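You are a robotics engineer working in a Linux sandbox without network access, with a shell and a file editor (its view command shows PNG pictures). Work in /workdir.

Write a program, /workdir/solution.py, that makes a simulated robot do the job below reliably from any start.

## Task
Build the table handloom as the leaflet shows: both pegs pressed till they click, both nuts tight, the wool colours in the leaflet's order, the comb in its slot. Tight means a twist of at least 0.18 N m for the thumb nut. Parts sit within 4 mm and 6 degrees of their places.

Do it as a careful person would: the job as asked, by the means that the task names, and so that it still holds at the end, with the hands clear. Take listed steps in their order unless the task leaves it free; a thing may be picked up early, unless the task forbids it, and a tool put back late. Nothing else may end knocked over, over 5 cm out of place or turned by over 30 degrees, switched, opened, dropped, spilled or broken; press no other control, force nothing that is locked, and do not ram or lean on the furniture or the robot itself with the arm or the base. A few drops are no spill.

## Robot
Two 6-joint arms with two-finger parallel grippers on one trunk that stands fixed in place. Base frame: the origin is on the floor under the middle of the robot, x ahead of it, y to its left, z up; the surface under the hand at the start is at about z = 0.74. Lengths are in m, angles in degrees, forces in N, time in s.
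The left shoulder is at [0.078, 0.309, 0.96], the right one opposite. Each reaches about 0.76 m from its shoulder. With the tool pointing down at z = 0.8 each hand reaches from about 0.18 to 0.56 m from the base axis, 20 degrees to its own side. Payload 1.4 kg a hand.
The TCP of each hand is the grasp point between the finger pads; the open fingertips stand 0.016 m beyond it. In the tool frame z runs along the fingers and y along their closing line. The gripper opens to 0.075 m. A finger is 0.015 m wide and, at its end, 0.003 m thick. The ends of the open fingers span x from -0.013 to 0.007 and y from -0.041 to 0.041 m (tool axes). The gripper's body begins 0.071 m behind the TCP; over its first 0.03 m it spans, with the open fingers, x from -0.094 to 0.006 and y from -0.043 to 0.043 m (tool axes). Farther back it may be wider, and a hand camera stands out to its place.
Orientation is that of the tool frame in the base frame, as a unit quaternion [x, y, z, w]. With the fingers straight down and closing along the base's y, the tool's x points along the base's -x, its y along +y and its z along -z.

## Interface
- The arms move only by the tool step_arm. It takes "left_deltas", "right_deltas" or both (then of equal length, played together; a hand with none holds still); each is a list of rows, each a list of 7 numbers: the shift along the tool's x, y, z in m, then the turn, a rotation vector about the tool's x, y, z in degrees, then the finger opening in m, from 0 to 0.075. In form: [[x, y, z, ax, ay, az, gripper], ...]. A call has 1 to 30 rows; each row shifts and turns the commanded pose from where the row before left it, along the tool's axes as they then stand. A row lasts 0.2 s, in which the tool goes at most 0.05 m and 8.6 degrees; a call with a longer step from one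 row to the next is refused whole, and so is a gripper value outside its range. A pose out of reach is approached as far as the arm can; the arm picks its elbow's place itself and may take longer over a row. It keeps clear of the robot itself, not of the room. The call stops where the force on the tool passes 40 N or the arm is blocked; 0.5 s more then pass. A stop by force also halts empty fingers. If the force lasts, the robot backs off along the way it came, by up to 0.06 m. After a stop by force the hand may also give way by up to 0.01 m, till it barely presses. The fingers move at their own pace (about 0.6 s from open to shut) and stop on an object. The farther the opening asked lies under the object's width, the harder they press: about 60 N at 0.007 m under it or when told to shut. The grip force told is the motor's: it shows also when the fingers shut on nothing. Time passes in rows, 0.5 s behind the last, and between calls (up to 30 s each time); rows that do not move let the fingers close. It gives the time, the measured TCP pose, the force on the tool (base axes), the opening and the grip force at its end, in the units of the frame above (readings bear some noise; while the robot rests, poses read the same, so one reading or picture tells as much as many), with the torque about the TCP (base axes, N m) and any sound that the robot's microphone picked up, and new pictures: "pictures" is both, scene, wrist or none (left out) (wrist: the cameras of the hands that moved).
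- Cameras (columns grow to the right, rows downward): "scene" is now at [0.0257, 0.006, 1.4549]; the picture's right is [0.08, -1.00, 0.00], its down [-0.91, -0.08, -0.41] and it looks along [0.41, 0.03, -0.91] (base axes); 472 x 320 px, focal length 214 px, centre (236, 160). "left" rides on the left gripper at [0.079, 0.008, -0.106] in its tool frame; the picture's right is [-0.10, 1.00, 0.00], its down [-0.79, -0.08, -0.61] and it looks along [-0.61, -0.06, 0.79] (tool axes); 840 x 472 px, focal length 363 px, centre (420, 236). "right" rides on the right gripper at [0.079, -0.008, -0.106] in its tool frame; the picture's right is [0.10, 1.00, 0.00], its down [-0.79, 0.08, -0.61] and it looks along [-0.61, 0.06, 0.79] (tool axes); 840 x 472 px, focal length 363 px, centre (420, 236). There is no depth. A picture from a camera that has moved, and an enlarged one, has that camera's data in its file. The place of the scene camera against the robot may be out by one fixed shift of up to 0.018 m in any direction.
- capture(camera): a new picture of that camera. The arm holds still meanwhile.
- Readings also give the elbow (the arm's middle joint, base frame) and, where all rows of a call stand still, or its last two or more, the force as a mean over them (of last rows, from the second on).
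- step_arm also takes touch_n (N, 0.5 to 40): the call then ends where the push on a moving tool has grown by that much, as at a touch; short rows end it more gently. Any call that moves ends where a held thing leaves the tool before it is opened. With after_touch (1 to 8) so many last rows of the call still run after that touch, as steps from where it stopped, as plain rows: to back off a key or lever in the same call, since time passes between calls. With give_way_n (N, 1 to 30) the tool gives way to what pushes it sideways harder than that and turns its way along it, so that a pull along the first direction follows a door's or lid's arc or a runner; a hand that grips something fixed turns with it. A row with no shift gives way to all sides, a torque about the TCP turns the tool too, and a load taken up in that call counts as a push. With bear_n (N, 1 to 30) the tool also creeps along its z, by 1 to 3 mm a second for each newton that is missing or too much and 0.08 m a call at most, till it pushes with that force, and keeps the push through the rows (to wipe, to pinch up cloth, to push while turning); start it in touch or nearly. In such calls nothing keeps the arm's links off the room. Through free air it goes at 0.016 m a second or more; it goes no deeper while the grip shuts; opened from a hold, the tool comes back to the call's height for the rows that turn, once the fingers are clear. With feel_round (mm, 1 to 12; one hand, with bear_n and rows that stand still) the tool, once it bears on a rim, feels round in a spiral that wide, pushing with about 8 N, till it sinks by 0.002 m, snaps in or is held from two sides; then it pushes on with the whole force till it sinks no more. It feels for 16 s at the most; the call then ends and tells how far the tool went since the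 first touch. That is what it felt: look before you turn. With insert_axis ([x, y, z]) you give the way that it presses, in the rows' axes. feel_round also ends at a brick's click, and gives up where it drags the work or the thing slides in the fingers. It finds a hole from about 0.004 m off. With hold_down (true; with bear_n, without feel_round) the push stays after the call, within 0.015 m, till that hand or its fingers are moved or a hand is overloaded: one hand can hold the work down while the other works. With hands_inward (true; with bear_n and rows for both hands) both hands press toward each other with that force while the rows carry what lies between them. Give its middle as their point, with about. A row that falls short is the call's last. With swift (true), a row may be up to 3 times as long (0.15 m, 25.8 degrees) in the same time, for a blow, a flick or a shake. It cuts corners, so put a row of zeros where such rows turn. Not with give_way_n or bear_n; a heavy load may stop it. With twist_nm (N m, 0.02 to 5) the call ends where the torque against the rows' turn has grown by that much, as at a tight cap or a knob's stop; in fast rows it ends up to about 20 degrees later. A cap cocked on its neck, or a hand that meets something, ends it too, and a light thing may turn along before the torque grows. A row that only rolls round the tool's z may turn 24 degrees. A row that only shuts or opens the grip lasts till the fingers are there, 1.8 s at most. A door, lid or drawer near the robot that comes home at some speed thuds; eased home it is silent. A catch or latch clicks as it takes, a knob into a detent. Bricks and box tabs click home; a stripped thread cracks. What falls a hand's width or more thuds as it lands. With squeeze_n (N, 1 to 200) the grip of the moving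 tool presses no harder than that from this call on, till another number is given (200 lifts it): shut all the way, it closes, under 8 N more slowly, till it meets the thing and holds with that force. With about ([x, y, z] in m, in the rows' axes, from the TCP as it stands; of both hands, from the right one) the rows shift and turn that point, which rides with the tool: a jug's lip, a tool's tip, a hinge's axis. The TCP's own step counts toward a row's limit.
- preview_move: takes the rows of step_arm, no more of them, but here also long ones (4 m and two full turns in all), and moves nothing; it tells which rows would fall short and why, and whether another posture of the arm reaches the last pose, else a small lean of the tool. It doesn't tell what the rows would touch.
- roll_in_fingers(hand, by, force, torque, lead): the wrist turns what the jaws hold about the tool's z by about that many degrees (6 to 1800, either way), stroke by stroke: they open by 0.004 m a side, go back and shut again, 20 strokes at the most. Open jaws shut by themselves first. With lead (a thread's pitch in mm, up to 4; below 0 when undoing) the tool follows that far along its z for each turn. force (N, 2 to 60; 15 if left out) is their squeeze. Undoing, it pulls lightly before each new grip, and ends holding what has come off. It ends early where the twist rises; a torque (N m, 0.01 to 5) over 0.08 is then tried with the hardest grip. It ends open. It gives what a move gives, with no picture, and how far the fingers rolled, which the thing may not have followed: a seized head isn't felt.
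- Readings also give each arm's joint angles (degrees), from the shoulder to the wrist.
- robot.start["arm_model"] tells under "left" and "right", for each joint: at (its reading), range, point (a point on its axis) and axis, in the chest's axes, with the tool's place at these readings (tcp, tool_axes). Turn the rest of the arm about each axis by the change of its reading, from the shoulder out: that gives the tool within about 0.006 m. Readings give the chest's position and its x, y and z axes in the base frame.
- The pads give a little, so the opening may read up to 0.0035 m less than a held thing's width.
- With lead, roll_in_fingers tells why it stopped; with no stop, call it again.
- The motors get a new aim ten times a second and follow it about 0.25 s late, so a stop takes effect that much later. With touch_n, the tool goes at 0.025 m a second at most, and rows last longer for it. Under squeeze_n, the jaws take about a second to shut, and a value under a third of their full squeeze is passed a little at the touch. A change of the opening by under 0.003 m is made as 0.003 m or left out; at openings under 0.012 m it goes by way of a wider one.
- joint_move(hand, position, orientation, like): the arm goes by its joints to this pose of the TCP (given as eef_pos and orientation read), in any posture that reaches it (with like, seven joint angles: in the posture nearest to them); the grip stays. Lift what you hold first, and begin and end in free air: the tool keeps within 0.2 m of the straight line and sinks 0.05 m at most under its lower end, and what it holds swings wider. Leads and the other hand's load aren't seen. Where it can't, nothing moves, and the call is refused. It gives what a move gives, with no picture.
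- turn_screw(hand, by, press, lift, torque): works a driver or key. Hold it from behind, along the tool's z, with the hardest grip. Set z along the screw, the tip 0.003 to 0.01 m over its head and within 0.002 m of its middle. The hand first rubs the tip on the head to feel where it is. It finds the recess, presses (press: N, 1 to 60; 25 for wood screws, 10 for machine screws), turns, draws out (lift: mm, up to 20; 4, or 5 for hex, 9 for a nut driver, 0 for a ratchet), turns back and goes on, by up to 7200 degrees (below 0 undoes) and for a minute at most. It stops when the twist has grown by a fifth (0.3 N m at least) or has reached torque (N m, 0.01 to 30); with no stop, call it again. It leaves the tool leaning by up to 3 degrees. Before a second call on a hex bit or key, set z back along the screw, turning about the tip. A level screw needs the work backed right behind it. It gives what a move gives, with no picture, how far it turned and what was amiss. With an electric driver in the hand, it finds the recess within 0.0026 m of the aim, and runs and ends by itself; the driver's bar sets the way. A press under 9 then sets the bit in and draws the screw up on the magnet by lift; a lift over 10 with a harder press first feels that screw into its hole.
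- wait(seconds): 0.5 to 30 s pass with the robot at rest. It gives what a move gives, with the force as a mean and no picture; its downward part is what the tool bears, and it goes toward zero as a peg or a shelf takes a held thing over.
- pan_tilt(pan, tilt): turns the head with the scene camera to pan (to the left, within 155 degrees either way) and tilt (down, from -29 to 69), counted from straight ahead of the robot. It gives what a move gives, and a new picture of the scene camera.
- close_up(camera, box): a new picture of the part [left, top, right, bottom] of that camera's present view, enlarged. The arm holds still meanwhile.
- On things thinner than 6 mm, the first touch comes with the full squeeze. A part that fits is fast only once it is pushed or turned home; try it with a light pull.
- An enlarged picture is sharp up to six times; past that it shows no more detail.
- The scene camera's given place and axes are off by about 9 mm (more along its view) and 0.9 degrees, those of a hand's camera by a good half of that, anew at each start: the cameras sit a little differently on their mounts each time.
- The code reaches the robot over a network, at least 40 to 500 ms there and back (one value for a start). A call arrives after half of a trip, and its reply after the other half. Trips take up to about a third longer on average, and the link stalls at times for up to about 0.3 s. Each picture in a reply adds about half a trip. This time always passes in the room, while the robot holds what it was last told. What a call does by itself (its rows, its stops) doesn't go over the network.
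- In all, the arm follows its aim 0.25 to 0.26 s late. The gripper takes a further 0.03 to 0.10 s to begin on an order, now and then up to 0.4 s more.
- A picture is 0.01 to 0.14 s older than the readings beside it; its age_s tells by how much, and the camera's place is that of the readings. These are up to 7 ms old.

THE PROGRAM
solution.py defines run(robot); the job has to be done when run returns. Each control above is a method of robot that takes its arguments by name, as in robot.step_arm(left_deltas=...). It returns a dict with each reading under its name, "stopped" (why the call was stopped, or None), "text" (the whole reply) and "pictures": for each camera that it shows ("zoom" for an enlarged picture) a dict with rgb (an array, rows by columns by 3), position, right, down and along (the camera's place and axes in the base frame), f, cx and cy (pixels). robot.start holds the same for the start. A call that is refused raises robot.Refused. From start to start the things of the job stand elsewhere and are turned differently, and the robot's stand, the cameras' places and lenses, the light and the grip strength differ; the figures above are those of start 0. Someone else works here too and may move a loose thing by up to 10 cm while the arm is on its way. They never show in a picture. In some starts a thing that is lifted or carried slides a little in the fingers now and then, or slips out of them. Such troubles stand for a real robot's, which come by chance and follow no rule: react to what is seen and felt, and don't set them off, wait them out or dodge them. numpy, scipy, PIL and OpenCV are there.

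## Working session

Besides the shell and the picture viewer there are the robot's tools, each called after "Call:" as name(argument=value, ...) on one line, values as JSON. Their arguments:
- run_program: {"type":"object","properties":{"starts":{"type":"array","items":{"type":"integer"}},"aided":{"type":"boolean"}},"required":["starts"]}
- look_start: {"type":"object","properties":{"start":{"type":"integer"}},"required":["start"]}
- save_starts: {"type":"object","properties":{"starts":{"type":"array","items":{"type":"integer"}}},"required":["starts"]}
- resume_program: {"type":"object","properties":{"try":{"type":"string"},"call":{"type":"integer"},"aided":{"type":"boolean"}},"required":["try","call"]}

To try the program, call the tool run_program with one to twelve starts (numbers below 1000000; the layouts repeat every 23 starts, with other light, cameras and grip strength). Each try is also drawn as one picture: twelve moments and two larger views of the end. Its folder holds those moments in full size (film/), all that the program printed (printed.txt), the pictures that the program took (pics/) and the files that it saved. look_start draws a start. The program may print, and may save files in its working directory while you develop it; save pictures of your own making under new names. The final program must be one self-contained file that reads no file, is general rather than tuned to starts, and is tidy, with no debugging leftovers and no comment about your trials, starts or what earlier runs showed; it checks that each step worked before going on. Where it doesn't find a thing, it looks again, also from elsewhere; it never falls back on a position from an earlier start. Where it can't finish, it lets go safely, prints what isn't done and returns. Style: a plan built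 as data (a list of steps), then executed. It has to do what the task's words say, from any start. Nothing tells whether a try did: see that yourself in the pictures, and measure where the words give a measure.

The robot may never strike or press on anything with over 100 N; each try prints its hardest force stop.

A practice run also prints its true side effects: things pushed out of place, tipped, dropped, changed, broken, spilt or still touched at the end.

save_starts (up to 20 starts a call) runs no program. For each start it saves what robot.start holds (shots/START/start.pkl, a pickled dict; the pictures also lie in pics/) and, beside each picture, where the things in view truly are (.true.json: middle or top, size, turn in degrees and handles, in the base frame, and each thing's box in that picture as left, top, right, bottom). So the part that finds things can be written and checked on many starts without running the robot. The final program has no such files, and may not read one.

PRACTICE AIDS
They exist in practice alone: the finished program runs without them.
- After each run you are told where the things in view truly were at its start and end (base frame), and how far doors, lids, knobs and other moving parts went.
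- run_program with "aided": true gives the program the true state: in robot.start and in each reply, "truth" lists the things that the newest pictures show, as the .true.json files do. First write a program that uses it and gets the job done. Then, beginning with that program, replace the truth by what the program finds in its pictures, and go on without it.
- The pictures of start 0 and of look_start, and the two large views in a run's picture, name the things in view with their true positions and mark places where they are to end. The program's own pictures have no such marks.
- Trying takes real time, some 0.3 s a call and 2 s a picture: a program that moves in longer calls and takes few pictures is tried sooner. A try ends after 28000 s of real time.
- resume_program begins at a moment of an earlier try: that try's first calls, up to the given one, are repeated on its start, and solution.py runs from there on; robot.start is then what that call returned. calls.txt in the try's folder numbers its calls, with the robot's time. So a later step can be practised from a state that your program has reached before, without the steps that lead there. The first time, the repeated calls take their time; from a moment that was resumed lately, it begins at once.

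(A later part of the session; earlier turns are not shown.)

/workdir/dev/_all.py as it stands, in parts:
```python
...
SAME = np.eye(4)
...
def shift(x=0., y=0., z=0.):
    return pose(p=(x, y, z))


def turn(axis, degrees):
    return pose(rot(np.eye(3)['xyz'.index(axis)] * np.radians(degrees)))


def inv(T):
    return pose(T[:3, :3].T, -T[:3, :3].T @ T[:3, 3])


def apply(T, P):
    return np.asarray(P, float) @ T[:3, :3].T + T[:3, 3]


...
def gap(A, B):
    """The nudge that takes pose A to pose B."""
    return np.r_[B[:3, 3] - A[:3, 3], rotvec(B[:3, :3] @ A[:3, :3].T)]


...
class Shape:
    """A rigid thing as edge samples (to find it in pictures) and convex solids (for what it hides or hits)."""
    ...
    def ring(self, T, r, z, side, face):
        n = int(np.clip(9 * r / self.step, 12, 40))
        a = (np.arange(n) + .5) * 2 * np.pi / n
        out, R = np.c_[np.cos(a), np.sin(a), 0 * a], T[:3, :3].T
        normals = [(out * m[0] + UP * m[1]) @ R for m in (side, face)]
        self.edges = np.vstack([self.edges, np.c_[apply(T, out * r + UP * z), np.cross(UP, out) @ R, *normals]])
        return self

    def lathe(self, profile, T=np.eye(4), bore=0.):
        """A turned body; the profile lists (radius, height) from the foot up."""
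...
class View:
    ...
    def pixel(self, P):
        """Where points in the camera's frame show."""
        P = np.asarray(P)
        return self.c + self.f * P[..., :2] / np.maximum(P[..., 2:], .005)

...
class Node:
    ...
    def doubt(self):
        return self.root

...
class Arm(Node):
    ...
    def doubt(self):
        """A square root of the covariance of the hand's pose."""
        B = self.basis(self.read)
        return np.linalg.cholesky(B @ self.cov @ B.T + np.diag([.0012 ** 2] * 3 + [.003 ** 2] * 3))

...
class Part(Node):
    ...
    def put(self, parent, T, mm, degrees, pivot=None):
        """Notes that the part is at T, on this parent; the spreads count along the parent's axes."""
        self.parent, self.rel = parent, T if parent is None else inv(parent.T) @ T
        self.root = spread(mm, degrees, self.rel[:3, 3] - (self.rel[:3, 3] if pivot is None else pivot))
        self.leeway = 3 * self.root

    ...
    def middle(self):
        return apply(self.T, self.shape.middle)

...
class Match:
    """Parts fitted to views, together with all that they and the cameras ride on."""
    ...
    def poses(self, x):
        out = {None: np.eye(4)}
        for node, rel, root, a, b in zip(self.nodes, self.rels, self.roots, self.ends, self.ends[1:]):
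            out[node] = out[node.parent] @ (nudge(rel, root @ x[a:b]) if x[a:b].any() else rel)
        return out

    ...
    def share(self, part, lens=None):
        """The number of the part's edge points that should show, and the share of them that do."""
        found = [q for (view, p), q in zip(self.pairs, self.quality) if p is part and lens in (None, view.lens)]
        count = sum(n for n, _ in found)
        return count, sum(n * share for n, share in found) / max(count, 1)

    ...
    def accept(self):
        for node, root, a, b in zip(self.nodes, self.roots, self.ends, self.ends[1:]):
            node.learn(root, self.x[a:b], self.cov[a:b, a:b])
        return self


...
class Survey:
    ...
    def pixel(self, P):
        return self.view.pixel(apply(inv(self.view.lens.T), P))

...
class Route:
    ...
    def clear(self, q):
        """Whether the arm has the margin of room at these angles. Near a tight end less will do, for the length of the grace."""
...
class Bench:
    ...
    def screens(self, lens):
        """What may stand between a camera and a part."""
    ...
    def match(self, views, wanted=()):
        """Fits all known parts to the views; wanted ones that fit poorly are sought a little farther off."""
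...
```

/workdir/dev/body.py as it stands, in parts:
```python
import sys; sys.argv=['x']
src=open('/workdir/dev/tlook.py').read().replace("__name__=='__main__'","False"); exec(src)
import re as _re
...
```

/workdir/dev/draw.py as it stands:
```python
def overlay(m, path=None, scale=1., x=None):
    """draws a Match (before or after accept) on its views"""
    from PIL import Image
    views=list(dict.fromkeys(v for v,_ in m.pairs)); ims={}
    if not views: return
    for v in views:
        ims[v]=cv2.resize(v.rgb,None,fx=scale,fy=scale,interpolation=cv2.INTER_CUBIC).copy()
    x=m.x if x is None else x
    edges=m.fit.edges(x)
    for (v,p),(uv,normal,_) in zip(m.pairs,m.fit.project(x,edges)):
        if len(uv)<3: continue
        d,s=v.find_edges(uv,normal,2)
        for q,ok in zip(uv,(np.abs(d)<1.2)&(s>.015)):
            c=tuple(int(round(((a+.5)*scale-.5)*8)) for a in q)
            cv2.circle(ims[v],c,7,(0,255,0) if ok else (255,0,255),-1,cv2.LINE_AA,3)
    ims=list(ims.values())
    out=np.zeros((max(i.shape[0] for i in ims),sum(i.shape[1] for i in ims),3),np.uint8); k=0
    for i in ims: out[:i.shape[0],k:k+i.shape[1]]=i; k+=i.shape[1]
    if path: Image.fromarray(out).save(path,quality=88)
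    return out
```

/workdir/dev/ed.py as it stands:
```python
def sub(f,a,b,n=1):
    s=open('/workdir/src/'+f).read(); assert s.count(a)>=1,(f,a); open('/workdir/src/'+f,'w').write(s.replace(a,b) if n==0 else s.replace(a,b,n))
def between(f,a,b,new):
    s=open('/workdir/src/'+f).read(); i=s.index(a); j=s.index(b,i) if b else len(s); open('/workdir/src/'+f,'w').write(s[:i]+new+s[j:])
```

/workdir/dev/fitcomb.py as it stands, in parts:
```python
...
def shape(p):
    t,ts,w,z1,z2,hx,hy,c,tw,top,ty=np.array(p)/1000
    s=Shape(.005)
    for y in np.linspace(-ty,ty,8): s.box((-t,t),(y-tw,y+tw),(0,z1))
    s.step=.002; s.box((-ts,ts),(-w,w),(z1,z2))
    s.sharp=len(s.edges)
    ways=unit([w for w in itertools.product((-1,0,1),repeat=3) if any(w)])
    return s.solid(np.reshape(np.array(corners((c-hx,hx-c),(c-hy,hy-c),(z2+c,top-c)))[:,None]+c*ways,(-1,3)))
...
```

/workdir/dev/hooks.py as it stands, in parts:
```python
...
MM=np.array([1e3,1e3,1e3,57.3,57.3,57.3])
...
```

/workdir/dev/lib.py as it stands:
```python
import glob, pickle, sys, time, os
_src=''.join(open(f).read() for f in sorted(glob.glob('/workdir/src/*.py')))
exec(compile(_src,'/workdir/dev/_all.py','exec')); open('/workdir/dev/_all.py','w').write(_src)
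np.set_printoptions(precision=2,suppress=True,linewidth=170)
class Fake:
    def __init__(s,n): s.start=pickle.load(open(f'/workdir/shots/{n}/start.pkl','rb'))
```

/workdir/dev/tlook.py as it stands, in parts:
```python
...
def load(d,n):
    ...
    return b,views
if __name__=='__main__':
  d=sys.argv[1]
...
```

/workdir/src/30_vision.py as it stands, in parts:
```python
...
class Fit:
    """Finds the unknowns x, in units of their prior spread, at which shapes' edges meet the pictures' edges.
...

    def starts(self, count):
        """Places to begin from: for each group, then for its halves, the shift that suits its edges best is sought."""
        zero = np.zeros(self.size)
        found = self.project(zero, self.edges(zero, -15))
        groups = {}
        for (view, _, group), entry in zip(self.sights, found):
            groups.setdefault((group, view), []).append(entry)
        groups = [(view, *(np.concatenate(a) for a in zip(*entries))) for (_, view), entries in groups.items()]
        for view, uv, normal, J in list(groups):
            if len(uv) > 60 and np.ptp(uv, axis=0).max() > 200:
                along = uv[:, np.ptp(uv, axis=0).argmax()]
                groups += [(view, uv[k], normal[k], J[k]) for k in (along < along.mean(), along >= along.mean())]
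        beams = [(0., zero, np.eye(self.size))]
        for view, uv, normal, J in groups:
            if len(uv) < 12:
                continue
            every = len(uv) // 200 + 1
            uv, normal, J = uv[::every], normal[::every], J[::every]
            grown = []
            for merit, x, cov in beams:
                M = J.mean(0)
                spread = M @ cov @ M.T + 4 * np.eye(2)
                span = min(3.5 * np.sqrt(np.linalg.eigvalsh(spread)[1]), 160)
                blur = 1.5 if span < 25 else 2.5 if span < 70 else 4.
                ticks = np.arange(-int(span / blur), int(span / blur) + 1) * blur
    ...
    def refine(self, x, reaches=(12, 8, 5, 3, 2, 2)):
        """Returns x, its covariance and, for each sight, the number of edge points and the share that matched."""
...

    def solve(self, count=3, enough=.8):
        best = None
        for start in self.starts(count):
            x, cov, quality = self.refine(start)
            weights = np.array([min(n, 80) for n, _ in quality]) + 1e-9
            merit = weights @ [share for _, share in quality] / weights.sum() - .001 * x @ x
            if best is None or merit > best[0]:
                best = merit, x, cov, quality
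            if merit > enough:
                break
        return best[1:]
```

```bash
cd /workdir && python - <<'EOF'
exec(open('/workdir/dev/ed.py').read())
sub('30_vision.py','''    def starts(self, count):
        """Places to begin from: for each group, then for its halves, the shift that suits its edges best is sought."""
''','''    def starts(self, count, draws):
        """Places to begin from: for each group, then for its halves, the shift that suits its edges best is sought.

        With draws, that is tried for so many random turns and sizes of the whole picture, if these are in doubt.
        """
''')
sub('30_vision.py','''        beams = [(0., zero, np.eye(self.size))]
        for view, uv, normal, J in groups:
            if len(uv) < 12:
                continue
''','''        groups, beams = [group for group in groups if len(group[1]) >= 12], [(0., zero, np.eye(self.size))]
        if draws:
            J = np.vstack([J - J.mean(0) for *_, J in groups[:1]] + [np.zeros((1, 2, self.size))]).reshape(-1, self.size)
            _, pixels, ways = np.linalg.svd(J / np.sqrt(len(J) / 2), full_matrices=False)
            ways = ways[:4][pixels[:4] > 3]
            beams = [(0., 1.3 * x @ ways, np.eye(self.size)) for x in np.random.default_rng(0).normal(size=(draws * len(ways), len(ways)))]
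        for view, uv, normal, J in groups:
''')
between('30_vision.py','    def solve(self, count=3, enough=.8):',None,'''    def solve(self):
        best = -np.inf,
        for count, draws, enough in ((3, 0, .8), (5, 25, .75)):
            for start in self.starts(count, draws) if best[0] < enough else []:
                x, cov, quality = self.refine(start)
                weights = np.array([min(n, 80) for n, _ in quality]) + 1e-9
                merit = weights @ [share for _, share in quality] / weights.sum() - .001 * x @ x
                best = max(best, (merit, x, cov, quality), key=lambda b: b[0])
                if merit > enough:
                    break
        return best[1:]


''')
EOF
cat > dev/tfirst.py <<'EOF'
import sys; args=sys.argv[1:]; sys.argv=['x']
exec(open('/workdir/dev/tlook.py').read().replace("__name__=='__main__'","False"))
def merit(m):
    w=np.array([min(n,80) for n,_ in m.quality])+1e-9; return w@[s for _,s in m.quality]/w.sum()
_st=Fit.starts
for d in args:
    nums=sorted(int(re.findall(r'v(\d+).pkl',f)[0]) for f in glob.glob(d+'/v*.pkl'))[:4]
    s=d[5:]+' '
    for n in (nums[0],nums[2]):
        b,views=load(d,n)
        Fit.starts=lambda self,c,dr: _st(self,c,dr) if not dr else []
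        m0=b.match(views); Fit.starts=_st
        t=time.time(); m=b.match(views); arm=views[0].lens.parent
        s+=' | %.2f -> %.2f base %.2f %.1fs %s'%(merit(m0),merit(m),m.share(b.base)[1],time.time()-t,np.round(gap(arm.T,m.poses(m.x)[arm])*MM,0))
    print(s,flush=True)
EOF
(python dev/tfirst.py runs/034* runs/036* > /tmp/o1 2>&1 &) ; python dev/tfirst.py runs/037* runs/039* runs/040* > /tmp/o2 2>&1; sleep 5; cat /tmp/o1 /tmp/o2
```

```text
034_start10  | 0.94 -> 0.94 base 0.90 1.3s [ 9.  7.  2. -1. -2. -0.] | 0.89 -> 0.89 base 0.86 1.2s [ 8.  2.  2.  0. -1. -0.]
034_start29  | 0.92 -> 0.92 base 0.90 1.2s [-16.  -6.   1.  -2.   0.   1.] | 0.90 -> 0.90 base 0.81 0.4s [-19.  -8.   1.   0.  -0.  -2.]
034_start3  | 0.91 -> 0.91 base 0.81 0.9s [ 2.  8.  2.  1. -2.  3.] | 0.90 -> 0.90 base 0.86 1.3s [ 3.  1.  2.  1. -1.  2.]
034_start4  | 0.92 -> 0.92 base 0.87 0.4s [11. -4.  2. -1. -0.  3.] | 0.88 -> 0.88 base 0.85 2.0s [ 9. -9.  1. -0.  1.  1.]
034_start8  | 0.58 -> 0.85 base 0.50 7.8s [17. -1.  1.  2. -1. -3.] | 0.89 -> 0.89 base 0.80 1.2s [14. -6.  1. -0. -1.  1.]
034_start9  | 0.86 -> 0.86 base 0.69 0.8s [-1. -2. -1. -0.  5. -2.] | 0.89 -> 0.89 base 0.82 1.2s [ 8. -2.  3. -0. -2. -1.]
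036_start23  | 0.88 -> 0.88 base 0.82 0.3s [13. -2. -1. -0.  3. -0.] | 0.87 -> 0.87 base 0.50 3.6s [13. -5.  5. -3. -3. -1.]
036_start24  | 0.74 -> 0.94 base 0.93 9.0s [-8. -4.  2.  1. -2. -2.] | 0.80 -> 0.80 base 0.91 2.5s [-8. -9.  6.  2. -6.  1.]
036_start25  | 0.87 -> 0.87 base 0.83 0.7s [ 1. 12.  2.  1. -1.  3.] | 0.61 -> 0.80 base 0.56 7.4s [ 7.  2.  5. -3. -3.  5.]
036_start26  | 0.93 -> 0.93 base 0.81 1.1s [ 5. 12.  2.  1. -2.  3.] | 0.84 -> 0.84 base 0.84 2.1s [ 8.  6.  2.  1. -1.  3.]
036_start27  | 0.93 -> 0.93 base 0.92 0.8s [11. -0.  1. -1.  0.  4.] | 0.90 -> 0.90 base 0.84 0.5s [ 9. -4.  1. -0.  1.  0.]
036_start28  | 0.92 -> 0.92 base 0.83 0.4s [ 8. -2.  3.  1. -2. -1.] | 0.81 -> 0.81 base 0.85 2.8s [-1. -4.  1. -3.  2.  2.]
036_start30  | 0.82 -> 0.82 base 0.56 1.5s [10.  3. -0.  1.  2. -3.] | 0.88 -> 0.88 base 0.82 1.7s [ 9. -1.  2. -2. -0.  0.]
036_start31  | 0.91 -> 0.91 base 0.94 1.3s [ 8. 11.  2.  2. -1. -3.] | 0.87 -> 0.87 base 0.81 0.9s [ 6.  4.  3.  0. -1.  1.]
036_start32  | 0.78 -> 0.78 base 0.77 1.4s [ -9. -13.  -1.   1.   5.  -3.] | 0.90 -> 0.90 base 0.82 0.6s [ -9. -12.   3.  -0.  -2.  -2.]
036_start33  | 0.93 -> 0.93 base 0.91 0.6s [21. -1.  2. -1. -1. -1.] | 0.89 -> 0.89 base 0.88 0.7s [14. -6.  2.  0. -1. -1.]
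036_start34  | 0.84 -> 0.84 base 0.65 0.9s [13. -1. -1. -1.  2.  2.] | 0.84 -> 0.84 base 0.86 0.5s [10. -3.  3. -1. -2. -0.]
036_start6  | 0.90 -> 0.90 base 0.91 0.5s [-3.  1.  0. -2.  0.  2.] | 0.89 -> 0.89 base 0.81 0.5s [ 1. -1.  2.  0. -1. -2.]
037_start23  | 0.88 -> 0.88 base 0.81 1.2s [13. -2. -1. -0.  3. -0.] | 0.76 -> 0.84 base 0.15 9.3s [14. -3.  4. -4. -3. -2.]
037_start24  | 0.91 -> 0.91 base 0.73 0.7s [-8. -5.  3.  1. -2. -2.] | 0.64 -> 0.78 base 0.37 7.4s [-4. -9.  5.  1. -5.  2.]
037_start26  | 0.93 -> 0.93 base 0.85 0.6s [ 5. 13.  2.  0. -2.  3.] | 0.82 -> 0.82 base 0.86 1.7s [ 8.  6.  2.  1. -1.  3.]
037_start27  | 0.93 -> 0.93 base 0.91 1.1s [10. -1.  1. -1. -0.  4.] | 0.91 -> 0.91 base 0.86 1.1s [ 9. -5.  1. -0.  1.  0.]
037_start32  | 0.74 -> 0.80 base 0.76 7.2s [ -9. -14.  -2.   0.   5.  -2.] | 0.86 -> 0.86 base 0.74 2.0s [ -6. -12.   3.  -0.  -1.  -2.]
037_start33  | 0.88 -> 0.88 base 0.90 0.7s [23. -0.  3. -1. -1. -1.] | 0.89 -> 0.89 base 0.86 0.8s [14. -6.  2.  0. -1. -1.]
039_start24  | 0.89 -> 0.89 base 0.74 0.9s [-7. -4.  3.  2. -2. -2.] | 0.69 -> 0.89 base 0.92 8.9s [-7. -9.  5.  2. -6.  1.]
039_start26  | 0.92 -> 0.92 base 0.84 0.5s [ 5. 13.  3.  0. -2.  3.] | 0.84 -> 0.84 base 0.85 0.9s [ 8.  5.  2.  1. -1.  3.]
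039_start27  | 0.93 -> 0.93 base 0.91 0.7s [10.  0.  1. -0.  0.  4.] | 0.89 -> 0.89 base 0.83 1.1s [ 9. -5.  0. -1.  1.  0.]
039_start32  | 0.77 -> 0.77 base 0.67 2.4s [ -8. -11.  -2.   0.   5.  -3.] | 0.89 -> 0.89 base 0.81 1.8s [ -7. -13.   3.  -0.  -2.  -2.]
039_start34  | 0.80 -> 0.80 base 0.88 3.1s [ 9. -5. -1. -1.  3.  3.] | 0.84 -> 0.84 base 0.88 1.5s [10. -4.  3. -1. -2. -0.]
039_start46  | 0.87 -> 0.87 base 0.81 0.6s [15.  2. -0. -0.  3. -1.] | 0.82 -> 0.82 base 0.47 3.4s [ 8.  0.  6. -3. -3. -2.]
040_start48  | 0.81 -> 0.81 base 0.83 1.7s [ 5.  6.  2.  1. -1.  3.] | 0.71 -> 0.92 base 0.86 9.3s [13. -5.  3. -3. -3.  5.]
040_start49  | 0.62 -> 0.92 base 0.82 4.4s [-4. -6.  3.  0. -2.  2.] | 0.85 -> 0.85 base 0.84 0.4s [ -9. -13.   2.   1.  -1.   2.]
040_start51  | 0.95 -> 0.95 base 0.80 0.2s [ 5.  7.  3.  1. -1. -1.] | 0.80 -> 0.80 base 0.56 1.0s [-2.  1.  2. -3.  2.  1.]
040_start53  | 0.85 -> 0.85 base 0.81 0.5s [ 4. -2. -0.  1.  3. -3.] | 0.92 -> 0.92 base 0.85 0.4s [-8. -7.  1. -2.  0. -1.]
040_start55  | 0.58 -> 0.84 base 0.90 5.1s [ 12. -11.  -2.   1.   5.  -3.] | 0.90 -> 0.90 base 0.54 0.4s [  1. -11.   2.  -0.  -2.  -2.]
040_start57  | 0.73 -> 0.87 base 0.88 3.6s [ 23. -11.   0.  -1.   2.   2.] | 0.80 -> 0.80 base 0.75 1.1s [ 19. -12.   4.  -0.  -2.  -0.]
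```

```bash
cd /workdir && cat > /tmp/t7.py <<'EOF'
import sys; args=sys.argv[1:]; sys.argv=['x']
exec(open('/workdir/dev/tlook.py').read().replace("__name__=='__main__'","False"))
def merit(m):
    w=np.array([min(n,80) for n,_ in m.quality])+1e-9; return w@[s for _,s in m.quality]/w.sum()
_st=Fit.starts; _svd=np.linalg.svd; PX=[]
def svd(*a,**k):
    r=_svd(*a,**k); PX.append(r[1][:4]); return r
np.linalg.svd=svd
for d in args:
    nums=sorted(int(re.findall(r'v(\d+).pkl',f)[0]) for f in glob.glob(d+'/v*.pkl'))
    for n in nums:
        b,views=load(d,n)
        Fit.starts=lambda self,c,dr: _st(self,c,dr) if not dr else []
        m0=b.match(views); Fit.starts=_st
        if not m0.pairs: continue
        if merit(m0)<.85 or n<30:
            t=time.time(); PX.clear(); m0.fit.starts(1,1); px=PX[-1]
            best=0
            if px[0]>3:
              for s in m0.fit.starts(5,25):
                m0.x,_,q=m0.fit.refine(s); w=np.array([min(n,80) for n,_ in q])+1e-9; best=max(best,w@[s for _,s in q]/w.sum())
            print(d[5:],n,[v.lens.name[0] for v in views],'%.2f -> %.2f'%(merit(m0),best),px,'%.1fs'%(time.time()-t),flush=True)
    print(d,len(nums),'looks')
EOF
(python /tmp/t7.py runs/036_start25 > /tmp/o1 2>&1 &) ; python /tmp/t7.py runs/040_start57 > /tmp/o2 2>&1; sleep 1; cat /tmp/o1 /tmp/o2; grep -E "look 0[12]|TROUBLE" -A1 runs/037_start23/log.txt | head -20 | cut -c1-200
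```

```text
036_start25 14 ['l'] 0.87 -> 0.92 [14.3 10.9  5.2  4.2] 8.3s
036_start25 17 ['l'] 0.87 -> 0.83 [7.3 5.7 3.2 1.6] 4.8s
036_start25 20 ['r'] 0.61 -> 0.83 [15.9 11.3  5.6  4.4] 11.6s
036_start25 26 ['r'] 0.69 -> 0.77 [5.9 4.4 2.7 1.9] 3.8s
036_start25 47 ['r', 's'] 0.82 -> 0.87 [4.6 3.9 2.  1.5] 1.3s
036_start25 49 ['r'] 0.77 -> 0.74 [3.9 2.7 1.8 1.2] 1.5s
036_start25 85 ['r', 'l', 's'] 0.84 -> 0.00 [2.6 1.8 1.3 1.2] 0.1s
036_start25 88 ['r', 'l'] 0.83 -> 0.00 [1.9 1.4 1.3 1. ] 0.1s
036_start25 267 ['r', 's'] 0.85 -> 0.00 [2.3 2.  1.3 1. ] 0.2s
036_start25 453 ['r', 's'] 0.82 -> 0.82 [5.3 3.3 2.5 2. ] 6.3s
036_start25 554 ['r'] 0.85 -> 0.85 [4.8 3.8 3.1 2.4] 3.5s
036_start25 664 ['l'] 0.84 -> 0.00 [2.  1.4 1.3 1.1] 0.2s
036_start25 1298 ['r'] 0.85 -> 0.00 [1.  0.6 0.3 0.3] 0.0s
036_start25 1444 ['r', 'l', 's'] 0.84 -> 0.84 [3.6 2.4 1.  0.8] 10.9s
036_start25 1448 ['r', 'l'] 0.83 -> 0.00 [2.6 1.7 0.8 0.7] 0.5s
036_start25 1456 ['l', 'r'] 0.84 -> 0.00 [1.6 1.5 0.5 0.4] 0.1s
runs/036_start25 250 looks
040_start57 15 ['l'] 0.73 -> 0.92 [10.3  9.7  4.8  3.6] 5.1s
040_start57 18 ['l'] 0.61 -> 0.91 [7.4 5.9 3.  1.7] 4.9s
040_start57 21 ['r'] 0.80 -> 0.83 [12.2 10.1  5.6  4.2] 9.7s
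040_start57 27 ['r'] 0.82 -> 0.85 [5.9 4.7 2.8 1.5] 3.4s
040_start57 36 ['l', 's'] 0.84 -> 0.89 [6.7 4.6 3.  2.5] 3.5s
040_start57 49 ['r', 's'] 0.82 -> 0.82 [4.7 3.8 2.1 1.6] 3.6s
040_start57 51 ['r'] 0.82 -> 0.82 [3.3 2.3 1.8 1.4] 2.3s
040_start57 66 ['l', 'r'] 0.83 -> 0.81 [4.4 4.2 2.8 2.2] 5.3s
040_start57 507 ['l', 'r', 's'] 0.82 -> 0.00 [2.5 1.4 1.2 0.9] 0.2s
040_start57 652 ['l', 'r', 's'] 0.84 -> 0.82 [3.5 3.1 1.7 1.5] 4.4s
040_start57 666 ['l'] 0.84 -> 0.84 [4.6 2.7 1.6 1.2] 0.7s
040_start57 1138 ['l', 'r', 's'] 0.84 -> 0.00 [2.  1.5 1.1 0.9] 0.2s
040_start57 1291 ['l', 'r', 's'] 0.84 -> 0.00 [1.6 1.2 0.8 0.7] 0.3s
040_start57 1324 ['l', 'r', 's'] 0.81 -> 0.00 [1.5 1.2 0.9 0.7] 0.8s
040_start57 1505 ['l'] 0.84 -> 0.84 [4.5 2.9 2.3 1.8] 2.6s
040_start57 1576 ['l'] 0.82 -> 0.00 [1.8 1.1 0.8 0.6] 0.1s
040_start57 1586 ['r'] 0.83 -> 0.00 [1.9 1.1 0.8 0.6] 0.0s
040_start57 1675 ['l'] 0.81 -> 0.00 [1.8 1.1 0.8 0.6] 0.1s
040_start57 1685 ['r'] 0.84 -> 0.00 [1.9 1.1 0.8 0.6] 0.0s
040_start57 1763 ['l'] 0.84 -> 0.00 [1.8 1.1 0.8 0.6] 0.0s
040_start57 1856 ['l'] 0.82 -> 0.00 [1.8 1.1 0.8 0.6] 0.0s
040_start57 1866 ['r'] 0.85 -> 0.00 [1.9 1.1 0.8 0.6] 0.0s
040_start57 1950 ['l'] 0.84 -> 0.00 [1.8 1.1 0.8 0.6] 0.0s
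040_start57 1960 ['r'] 0.84 -> 0.00 [1.9 1.1 0.7 0.6] 0.0s
runs/040_start57 317 looks
[14] look 014 ['left'] OK | l:base=207/0.81 l:upright=389/0.67
[14]       left[12.7 -2.4 -0.7 -0.2  3.  -0.4] base[-0.3  0.2 -0.2 -0.  -0.  -0.4]
[17] look 017 ['left'] OK | l:base=334/0.92
[17]       left[3.2 2.3 0.4 1.  0.1 0.2] base[-24.3   5.2   0.9  -0.    0.1   0.3]
[20] look 020 ['right'] OK | r:base=148/0.13 r:heddle=162/0.51 r:beam=180/0.48
[20]       right[12.8 -4.9  7.6 -2.6 -2.7 -1.7] base[ 0.6 -2.9 -0.8  0.1 -0.   1.8]
[26] look 026 ['right'] FAILED | r:base=330/0.05
[26] === checkpoint s02 real 125s cpu 28s
--
[32] !!! TROUBLE Missing('the base is not where it was') reach:1623 <- draw_base:2052 <- carry_out:2254
[48] look 048 ['scene'] OK | s:base=381/0.99 s:upright=416/0.69
--
[331] !!! TROUBLE Missing('the peg is not where it was') check:1464 <- travel:2486 <- placing:1942 <- __enter__:141 <- press_peg:2079
[347]    examine peg [((378, -363, 745), (0, 0, 1)), ((365, -352, 756), (0, 1, 0)), ((401, -388, 756), (0, 1, 0)), ((374, -353, 756), (0, 1, 0))]
--
[1313] !!! TROUBLE Missing('the yellow bobbin is not where it was') check:1464 <- travel:2486 <- placing:1942 <- __enter__:141 <- set_bobbin:2111
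[1330]    examine yellow bobbin [((412, -316, 756), (0, 1, 0)), ((431, -330, 745), (0, 0, 1))]
--
[1480] !!! TROUBLE Missing('the comb is not where it was') check:1464 <- travel:2486 <- hand_over:1720 <- fetch:1831 <- placing:1939
[1498]    examine comb [((475, 30, 754), (-1, 0, 0)), ((536, 139, 755), (-1, 0, 0))]
```

```bash
cd /workdir && python - <<'EOF'
exec(open('/workdir/dev/ed.py').read())
sub('30_vision.py',"((3, 0, .8), (5, 25, .75))","((3, 0, .82), (5, 25, .86))")
EOF
grep -E 'STEP|confirm|!!!|examine|DROPPED|BARRED|recovered|pinch|set_down|offset|wring' runs/040_start48/log.txt | awk -F'[][]' '$2>600 && $2<900' | cut -c1-200
```

```text
[602]    offset rail [-0.1 -1.  29.6 -0.1 -0.1 -0.1]
[606]    offset rail [ 0.4  0.2 24.7  0.3 -0.3  0. ]
[610]    offset rail [-1.1  0.9 21.5  0.4  0.1  0. ]
[615]    offset rail [-0.8  0.7  0.6  0.3  0.   0.1]
[621]    confirm ('rail', 0) True [-0.4  0.7  0.   0.1 -1.   0.3]
[621] ##### STEP 11 ('set_nut', -1)
[634]    pinch left nut tilt 39 width 28.0 of 29.2
[640] DROPPED nut at (loom frame) [ 10.8 370.   68.5] width 0.0
[640] !!! TROUBLE Missing('the nut is not where it was') check:1491 <- travel:2524 <- placing:1982 <- __enter__:141 <- set_nut:2142
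[646]    confirm ('nut', -1) True [ 0.1  2.3  0.2 -0.4  0.  -0. ]
[646] recovered; unknown: []
[646] ##### STEP 12 ('tighten_nut', -1)
[653] !!! TROUBLE Missing('the nut is not where it was') offset:1891 <- offset:2432 <- tighten_nut:2194 <- carry_out:2292
[664] recovered; unknown: []
[669] !!! TROUBLE Missing('the nut is not where it was') offset:1891 <- offset:2432 <- tighten_nut:2194 <- carry_out:2292
[680] recovered; unknown: []
[685]    offset nut [ -1.6  -0.5 -17.3  -1.4  -0.1 -44.9]
[690]    offset nut [ -1.1  -0.3 -18.4  -1.4   0.1 -45. ]
[703]    offset nut [ -0.8  -1.9 -19.   -1.    0.  -44.9]
[717]    offset nut [ -1.   -2.4 -19.6  -0.7  -0.  -44.9]
[730]    offset nut [ -0.8  -2.5 -19.8  -0.7   0.1 -44.8]
[745]    offset nut [ -0.9  -2.4 -20.   -0.7   0.1 -44.9]
[758]    offset nut [ -0.6  -2.4 -20.   -0.6   0.2 -44.8]
[772]    offset nut [ -0.6  -2.4 -20.2  -0.7   0.2 -44.8]
[786]    offset nut [ -0.8  -2.2 -20.5  -0.7   0.2 -44.9]
[799]    offset nut [ -0.7  -2.4 -20.2  -0.7   0.2 -44.8]
[812]    offset nut [ -0.6  -2.3 -20.3  -0.7   0.3 -44.9]
[825]    offset nut [ -0.9  -2.3 -20.4  -0.7   0.3 -44.8]
[837]    offset nut [ -1.   -2.  -20.5  -0.8   0.3 -44.8]
[852]    offset nut [ -0.8  -2.3 -20.4  -0.8   0.4 -44.8]
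[855] !!! TROUBLE Trouble('the nut does not come tight') tighten_nut:2217 <- carry_out:2292
[866] recovered; unknown: []
[871]    offset nut [ -0.6  -2.4 -20.2  -0.9   0.4 -44.8]
[877]    offset nut [ -0.2  -3.2 -19.8  -1.5  -0.6 -44.9]
[891]    offset nut [ -0.3  -2.5 -20.8  -1.7  -0.5 -44.9]
```

```bash
cd /workdir && grep -E 'STEP|confirm|!!!|examine|DROPPED|BARRED|recovered|pinch|set_down|offset|wring' runs/040_start53/log.txt | awk -F'[][]' '$2>660 && $2<860' | cut -c1-200
```

```text
[665]    pinch left rail tilt 29 width 23.0 of 23.4
[672] DROPPED rail at (loom frame) [ 31.6   2.4 248.2] width 0.0
[672] !!! TROUBLE Missing('the rail is not where it was') check:1491 <- travel:2524 <- placing:1982 <- __enter__:141 <- lay_rail:2133
[678]    confirm ('rail', 0) True [-0.6 -1.1  0.2 -0.  -0.5 -0.2]
[678] recovered; unknown: []
[678] ##### STEP 11 ('set_nut', -1)
[690]    pinch left nut tilt 40 width 27.4 of 29.2
[696] DROPPED nut at (loom frame) [125.9  92.2 190.6] width 0.0
[696] !!! TROUBLE Missing('the nut is not where it was') check:1491 <- travel:2524 <- placing:1982 <- __enter__:141 <- set_nut:2142
[702]    confirm ('nut', -1) False None
[711]    examine nut [((570, 137, 746), (0, 0, 1)), ((564, 138, 763), (0, 0, -1))]
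[717]    examined nut (array([580.7, 138.7, 752.4]), array([ 0., -0., 10.]))
[717] recovered; unknown: []
[728]    pinch left nut tilt 39 width 27.4 of 29.2
[738]    offset nut [-6.2  0.  31.7 -1.  -1.4 -0.2]
[743]    offset nut [-0.5 -0.  13.7 -0.1  0.2  0.2]
[746]    offset nut [-0.4 -0.1 13.9 -0.3 -0.   0.2]
[750]    offset nut [-0.5  0.2  8.3  0.3  0.3  0.1]
[754]    offset nut [ 0.2  0.4 -0.6  1.   0.6  0.2]
[759]    offset nut [  0.1   0.3 -11.2  -0.2  -0.1   0.1]
[765]    confirm ('nut', -1) False [  0.5   0.3 -11.4   0.3   0.3  -1. ]
[765] !!! TROUBLE Trouble('the nut has not stayed in its place') placing:1994 <- __exit__:148 <- set_nut:2142 <- carry_out:2292
[770]    confirm ('nut', -1) False [  1.   -0.1 -11.4  -0.6  -1.3   1.1]
[781] recovered; unknown: []
[794]    pinch right nut tilt 10 width 27.9 of 29.2
[804]    offset nut [ 0.1  3.2 31.5  1.2 -1.7  0.4]
[808]    offset nut [ 0.3  1.4 15.5 -0.5  1.4  0.2]
[811]    offset nut [ 0.3  1.2 15.6 -0.5  1.4  0.2]
[818]    offset nut [ 0.3 -0.6  8.7 -0.7  0.7 -0. ]
[825]    offset nut [ 0.1 -0.8  8.4  0.  -0.1 -0.2]
[829]    offset nut [ 0.1 -0.6  4.1 -0.   0.3 -0.2]
[833]    offset nut [ 0.  -0.5  2.3 -0.1  0.6 -0.2]
[838]    offset nut [-0.7 -0.2 -2.2  0.1  0.5 -0.2]
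[844]    confirm ('nut', -1) False [ -0.1  -0.  -12.    0.3   0.2  -1.3]
[844] !!! TROUBLE Trouble('the nut has not stayed in its place') placing:1994 <- __exit__:148 <- set_nut:2142 <- carry_out:2292
[849]    confirm ('nut', -1) False [ -0.   -0.1 -11.9  -0.    0.3  -0.2]
```

```bash
cd /workdir && python - <<'EOF'
import cv2,numpy as np
d='runs/040_start53/'
ims=[cv2.imread(d+f) for f in ('o717.jpg','o724.jpg','o759.jpg') if cv2.imread(d+f) is not None]
print([i.shape for i in ims])
import os; print(sorted(f for f in os.listdir(d) if f.startswith('o7')))
W=max(i.shape[1] for i in ims)
cv2.imwrite('v/a.png',np.vstack([np.pad(i,((0,0),(0,W-i.shape[1]),(0,0))) for i in ims]))
EOF
grep -E 'STEP|confirm|!!!|examine|DROPPED|BARRED|recovered|pinch|set_down|wring' runs/040_start51/log.txt | awk -F'[][]' '$2>400 && $2<1200' | cut -c1-200
```

```text
[(472, 1312, 3), (472, 840, 3), (472, 2152, 3)]
['o702.jpg', 'o717.jpg', 'o722.jpg', 'o724.jpg', 'o730.jpg', 'o738.jpg', 'o743.jpg', 'o746.jpg', 'o750.jpg', 'o754.jpg', 'o759.jpg', 'o765.jpg', 'o770.jpg', 'o787.jpg', 'o789.jpg', 'o796.jpg']
[406]    confirm ('rod', 0) True [ -0.6  -0.1   0.2   0.3 -13.    0.2]
[406] ##### STEP 8 ('hang_rod', 'heddle', 1)
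[419]    pinch right heddle tilt 10 width 14.9 of 16.0
[425] DROPPED heddle at (loom frame) [ 57.  -74.6 270.7] width 0.0
[425] !!! TROUBLE Missing('the heddle is not where it was') check:1491 <- travel:2524 <- placing:1982 <- __enter__:141 <- hang_rod:2124
[432]    confirm ('rod', 1) False None
[444]    examine heddle [((576, -153, 754), (0, 0, 1)), ((581, -155, 748), (0, 0, 1)), ((580, -170, 754), (0, 0, 1))]
[450]    examined heddle (array([ 574.9, -148.6,  754.9]), array([-0.1, -1.4,  9.9]))
[450] recovered; unknown: []
[459] !!! TROUBLE Trouble('the fingers do not go round the heddle') reach:1669 <- take:1683 <- pick:1694 <- fetch:1864 <- placing:1977
[470] recovered; unknown: []
[480] !!! TROUBLE Trouble('the fingers do not go round the heddle') reach:1669 <- take:1683 <- pick:1694 <- fetch:1864 <- placing:1977
[491] recovered; unknown: []
[502] !!! TROUBLE Trouble('the fingers do not go round the heddle') reach:1669 <- take:1683 <- pick:1694 <- fetch:1864 <- placing:1977
[513] recovered; unknown: []
[523] !!! TROUBLE Trouble('the fingers do not go round the heddle') reach:1669 <- take:1683 <- pick:1694 <- fetch:1864 <- placing:1977
[534] recovered; unknown: []
[546] !!! TROUBLE Trouble('the fingers do not go round the heddle') reach:1669 <- take:1683 <- pick:1694 <- fetch:1864 <- placing:1977
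[557] recovered; unknown: []
[572]    pinch right heddle tilt 45 width 14.9 of 16.0
[610]    confirm ('rod', 1) True [-0.1 -1.6  0.2 -0.2 10.1 -0. ]
[610] ##### STEP 9 ('hang_rod', 'beam', 2)
[624]    pinch right beam tilt 19 width 22.3 of 23.0
[670]    confirm ('rod', 2) True [ 0.3 -0.2  0.4 -0.1  0.8  0.2]
[670] ##### STEP 10 ('lay_rail',)
[684]    pinch left rail tilt 30 width 22.9 of 23.4
[725]    confirm ('rail', 0) True [ 0.2 -0.4 -0.2  0.1 -0.8  0.2]
[725] ##### STEP 11 ('set_nut', -1)
[738]    pinch left nut tilt 39 width 27.6 of 29.2
[741]    BARRED left 41 left hand would fall short: row 21 (row 21: the arm would meet the other arm; short by 0.007 m and 0.0 degrees; no clear posture reaches the last pose from here; it does 
[742]    BARRED left 41 left hand would fall short: row 21 (row 21: the arm would meet the other arm; short by 0.007 m and 0.0 degrees; no clear posture reaches the last pose from here; it does 
[743]    BARRED left 41 left hand would fall short: row 21 (row 21: the arm would meet the other arm; short by 0.007 m and 1.0 degrees; no clear posture reaches the last pose from here; it does 
[744]    BARRED left 40 left hand would fall short: row 20 (row 20: the arm would meet the other arm; short by 0.007 m and 0.0 degrees; no clear posture reaches the last pose from here; it does 
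[779]    confirm ('nut', -1) True [-0.2 -0.1  0.1  0.   0.1  0.1]
[779] ##### STEP 12 ('tighten_nut', -1)
[895]    wring True -0.02 0.00 0.11 0.13 0.19 0.22 0.31 0.32 0.37 0.45 0.08
[897] ##### STEP 13 ('set_nut', 1)
[908]    pinch left nut tilt 20 width 27.6 of 29.2
[914] DROPPED nut at (loom frame) [ 44.9 404.6  85.1] width 0.0
[914] !!! TROUBLE Missing('the nut is not where it was') check:1491 <- travel:2524 <- placing:1982 <- __enter__:141 <- set_nut:2142
[920]    confirm ('nut', 1) False None
[931]    examine nut [((429, 413, 745), (0, 0, 1)), ((435, 422, 759), (0, 1, 0)), ((438, 418, 759), (0, 1, 0)), ((430, 424, 759), (0, 1, 0)), ((432, 416, 763), (0, 0, -1))]
[936]    examined nut (array([428.7, 412.8, 755.5]), array([-0., -0., 10.]))
[936] recovered; unknown: []
[948]    pinch left nut tilt 19 width 27.9 of 29.2
[949] !!! TROUBLE Missing('the nut is not where it was') check:1491 <- pick:1695 <- fetch:1864 <- placing:1977 <- __enter__:141
[961]    examine nut [((456, 415, 745), (0, 0, 1)), ((467, 415, 759), (0, 1, 0)), ((445, 405, 759), (0, 1, 0)), ((450, 409, 746), (0, 0, 1)), ((465, 419, 759), (0, 1, 0)), ((460, 418, 763), (0, 0, -1)
[966]    examined nut (array([458.5, 413.7, 760.9]), array([-0., 10.,  0.]))
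[966] recovered; unknown: []
[977]    pinch left nut tilt 41 width 27.3 of 29.2
[1032]    confirm ('nut', 1) False [  0.1   0.5 -11.6   0.8   0.2  -0. ]
[1032] !!! TROUBLE Trouble('the nut has not stayed in its place') placing:1994 <- __exit__:148 <- set_nut:2142 <- carry_out:2292
[1037]    confirm ('nut', 1) False [  0.1   0.6 -11.6   0.7   0.3  -0.2]
[1049] recovered; unknown: []
[1062]    pinch left nut tilt 20 width 27.9 of 29.2
[1103] !!! TROUBLE Trouble('the nut does not go home') lower:1959 <- set_nut:2144 <- carry_out:2292
[1111] recovered; unknown: []
[1155]    confirm ('nut', 1) False [  0.2   0.  -11.4   0.8  -1.9   1. ]
[1155] !!! TROUBLE Trouble('the nut has not stayed in its place') placing:1994 <- __exit__:148 <- set_nut:2142 <- carry_out:2292
[1160]    confirm ('nut', 1) False [  0.3  -0.  -11.4   0.7  -2.1   0.9]
[1172] recovered; unknown: []
[1184]    pinch left nut tilt 20 width 27.3 of 29.2
```

View /workdir/v/a.png

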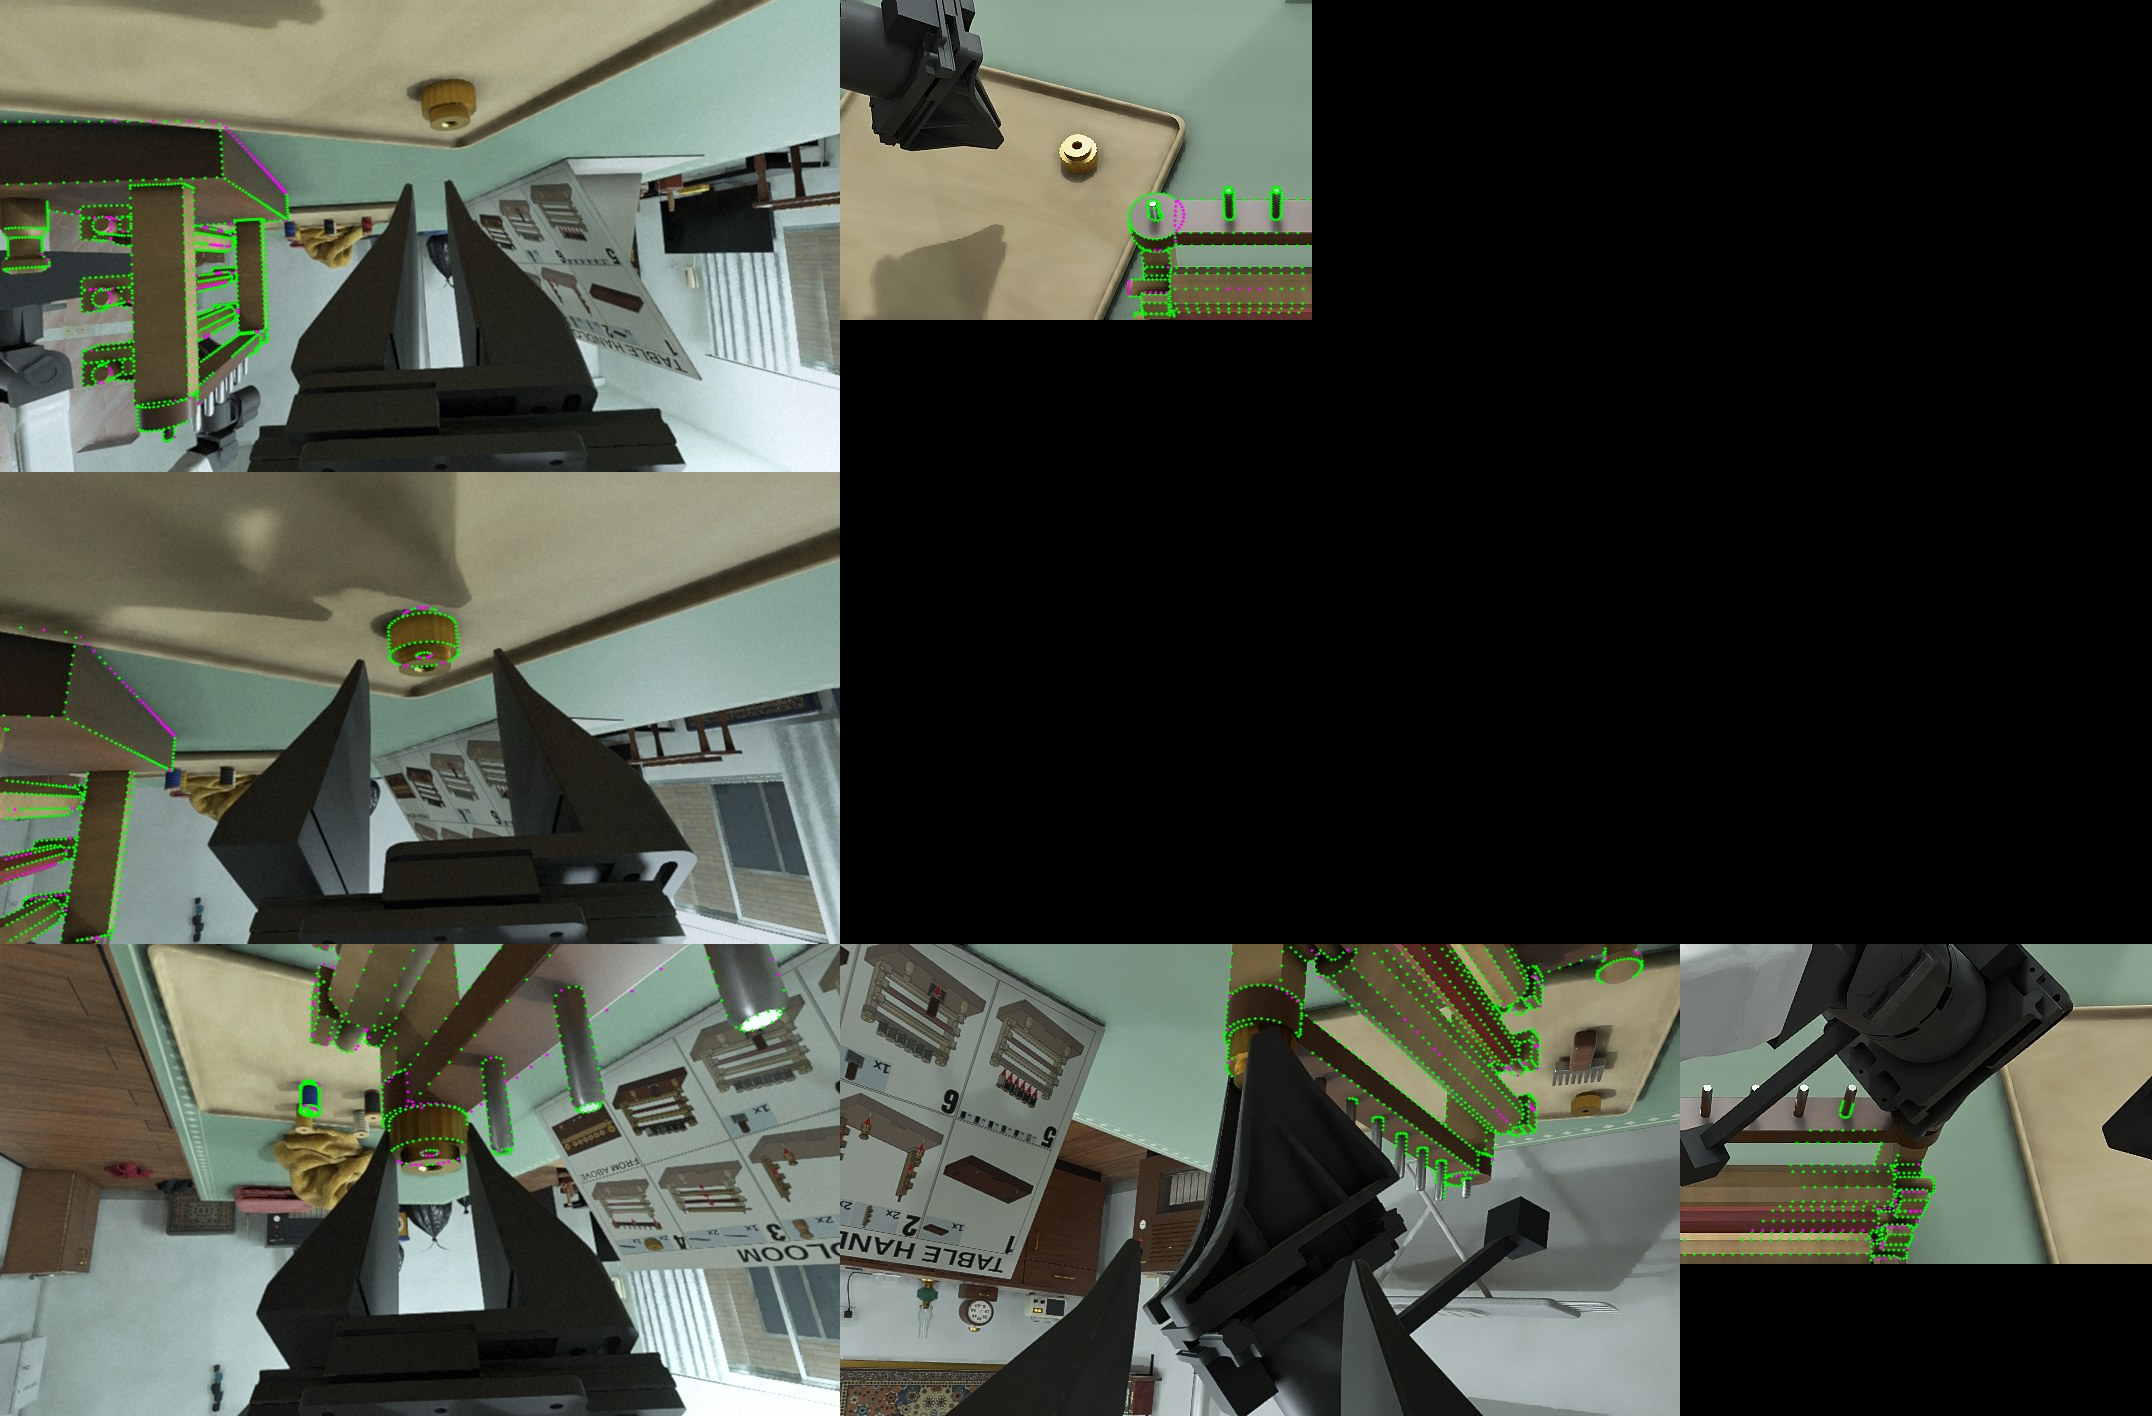

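```bash
cd /workdir && cat > /tmp/t8.py <<'EOF'
import sys; sys.argv=['x']
exec(open('/workdir/dev/tlook.py').read().replace("__name__=='__main__'","False"))
def nut(r,h,H=.018,R=.0146):
    return Shape(.002).lathe([(r, 0), (r, h), (R, h), (R, H)], bore=.00325).ring(SAME,.00325,0,(0,-1),(0,-1))
d='runs/040_start53'
for n in (724,730,759):
  b,views=load(d,n); b.match(views).accept()
  p=[p for p in b.known if p.kind=='nut' and (p.carrier or abs(p.middle[0]-.58)<.02)][0]
  T=p.T@shift(z=.0238)@turn('x',180); v=views[0]
  res=[]
  for r in np.arange(.008,.0125,.0005):
    for h in (.005,.0058,.0065):
      t=Part('nut',shape=nut(r,h)); t.put(None,T@shift(z=h-.0058),1,1.5)
      m=Match([(v,t)],lambda lens:[s for s in b.screens(lens) if s[0] is not p]); res.append((round(m.quality[0][1],2),round(r*1e3,1),h*1e3,m))
  res.sort(key=lambda a:-a[0]); print(n,[a[:3] for a in res[:6]])
  im=overlay(res[0][3],scale=3); u=(v.pixel(apply(inv(v.lens.T),p.middle))*3).astype(int)
  cv2.imwrite(f'v/n{n}.png',im[u[1]-200:u[1]+200,u[0]-200:u[0]+200,::-1])
cv2.imwrite('v/a.png',np.hstack([cv2.imread(f'v/n{n}.png') for n in (724,730,759)]))
EOF
python /tmp/t8.py
```

```text
724 [(0.96, np.float64(11.0), 6.5), (0.94, np.float64(11.0), 5.8), (0.89, np.float64(10.5), 5.8), (0.89, np.float64(11.5), 5.8), (0.82, np.float64(10.5), 6.5), (0.81, np.float64(11.5), 6.5)]
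730 [(0.96, np.float64(11.0), 5.8), (0.92, np.float64(11.0), 6.5), (0.85, np.float64(11.5), 5.8), (0.83, np.float64(10.5), 5.8), (0.8, np.float64(11.0), 5.0), (0.8, np.float64(12.0), 5.8)]
759 [(0.94, np.float64(11.0), 5.8), (0.92, np.float64(10.5), 5.8), (0.82, np.float64(11.5), 5.8), (0.77, np.float64(10.5), 6.5), (0.75, np.float64(11.0), 5.0), (0.73, np.float64(10.0), 5.8)]
```

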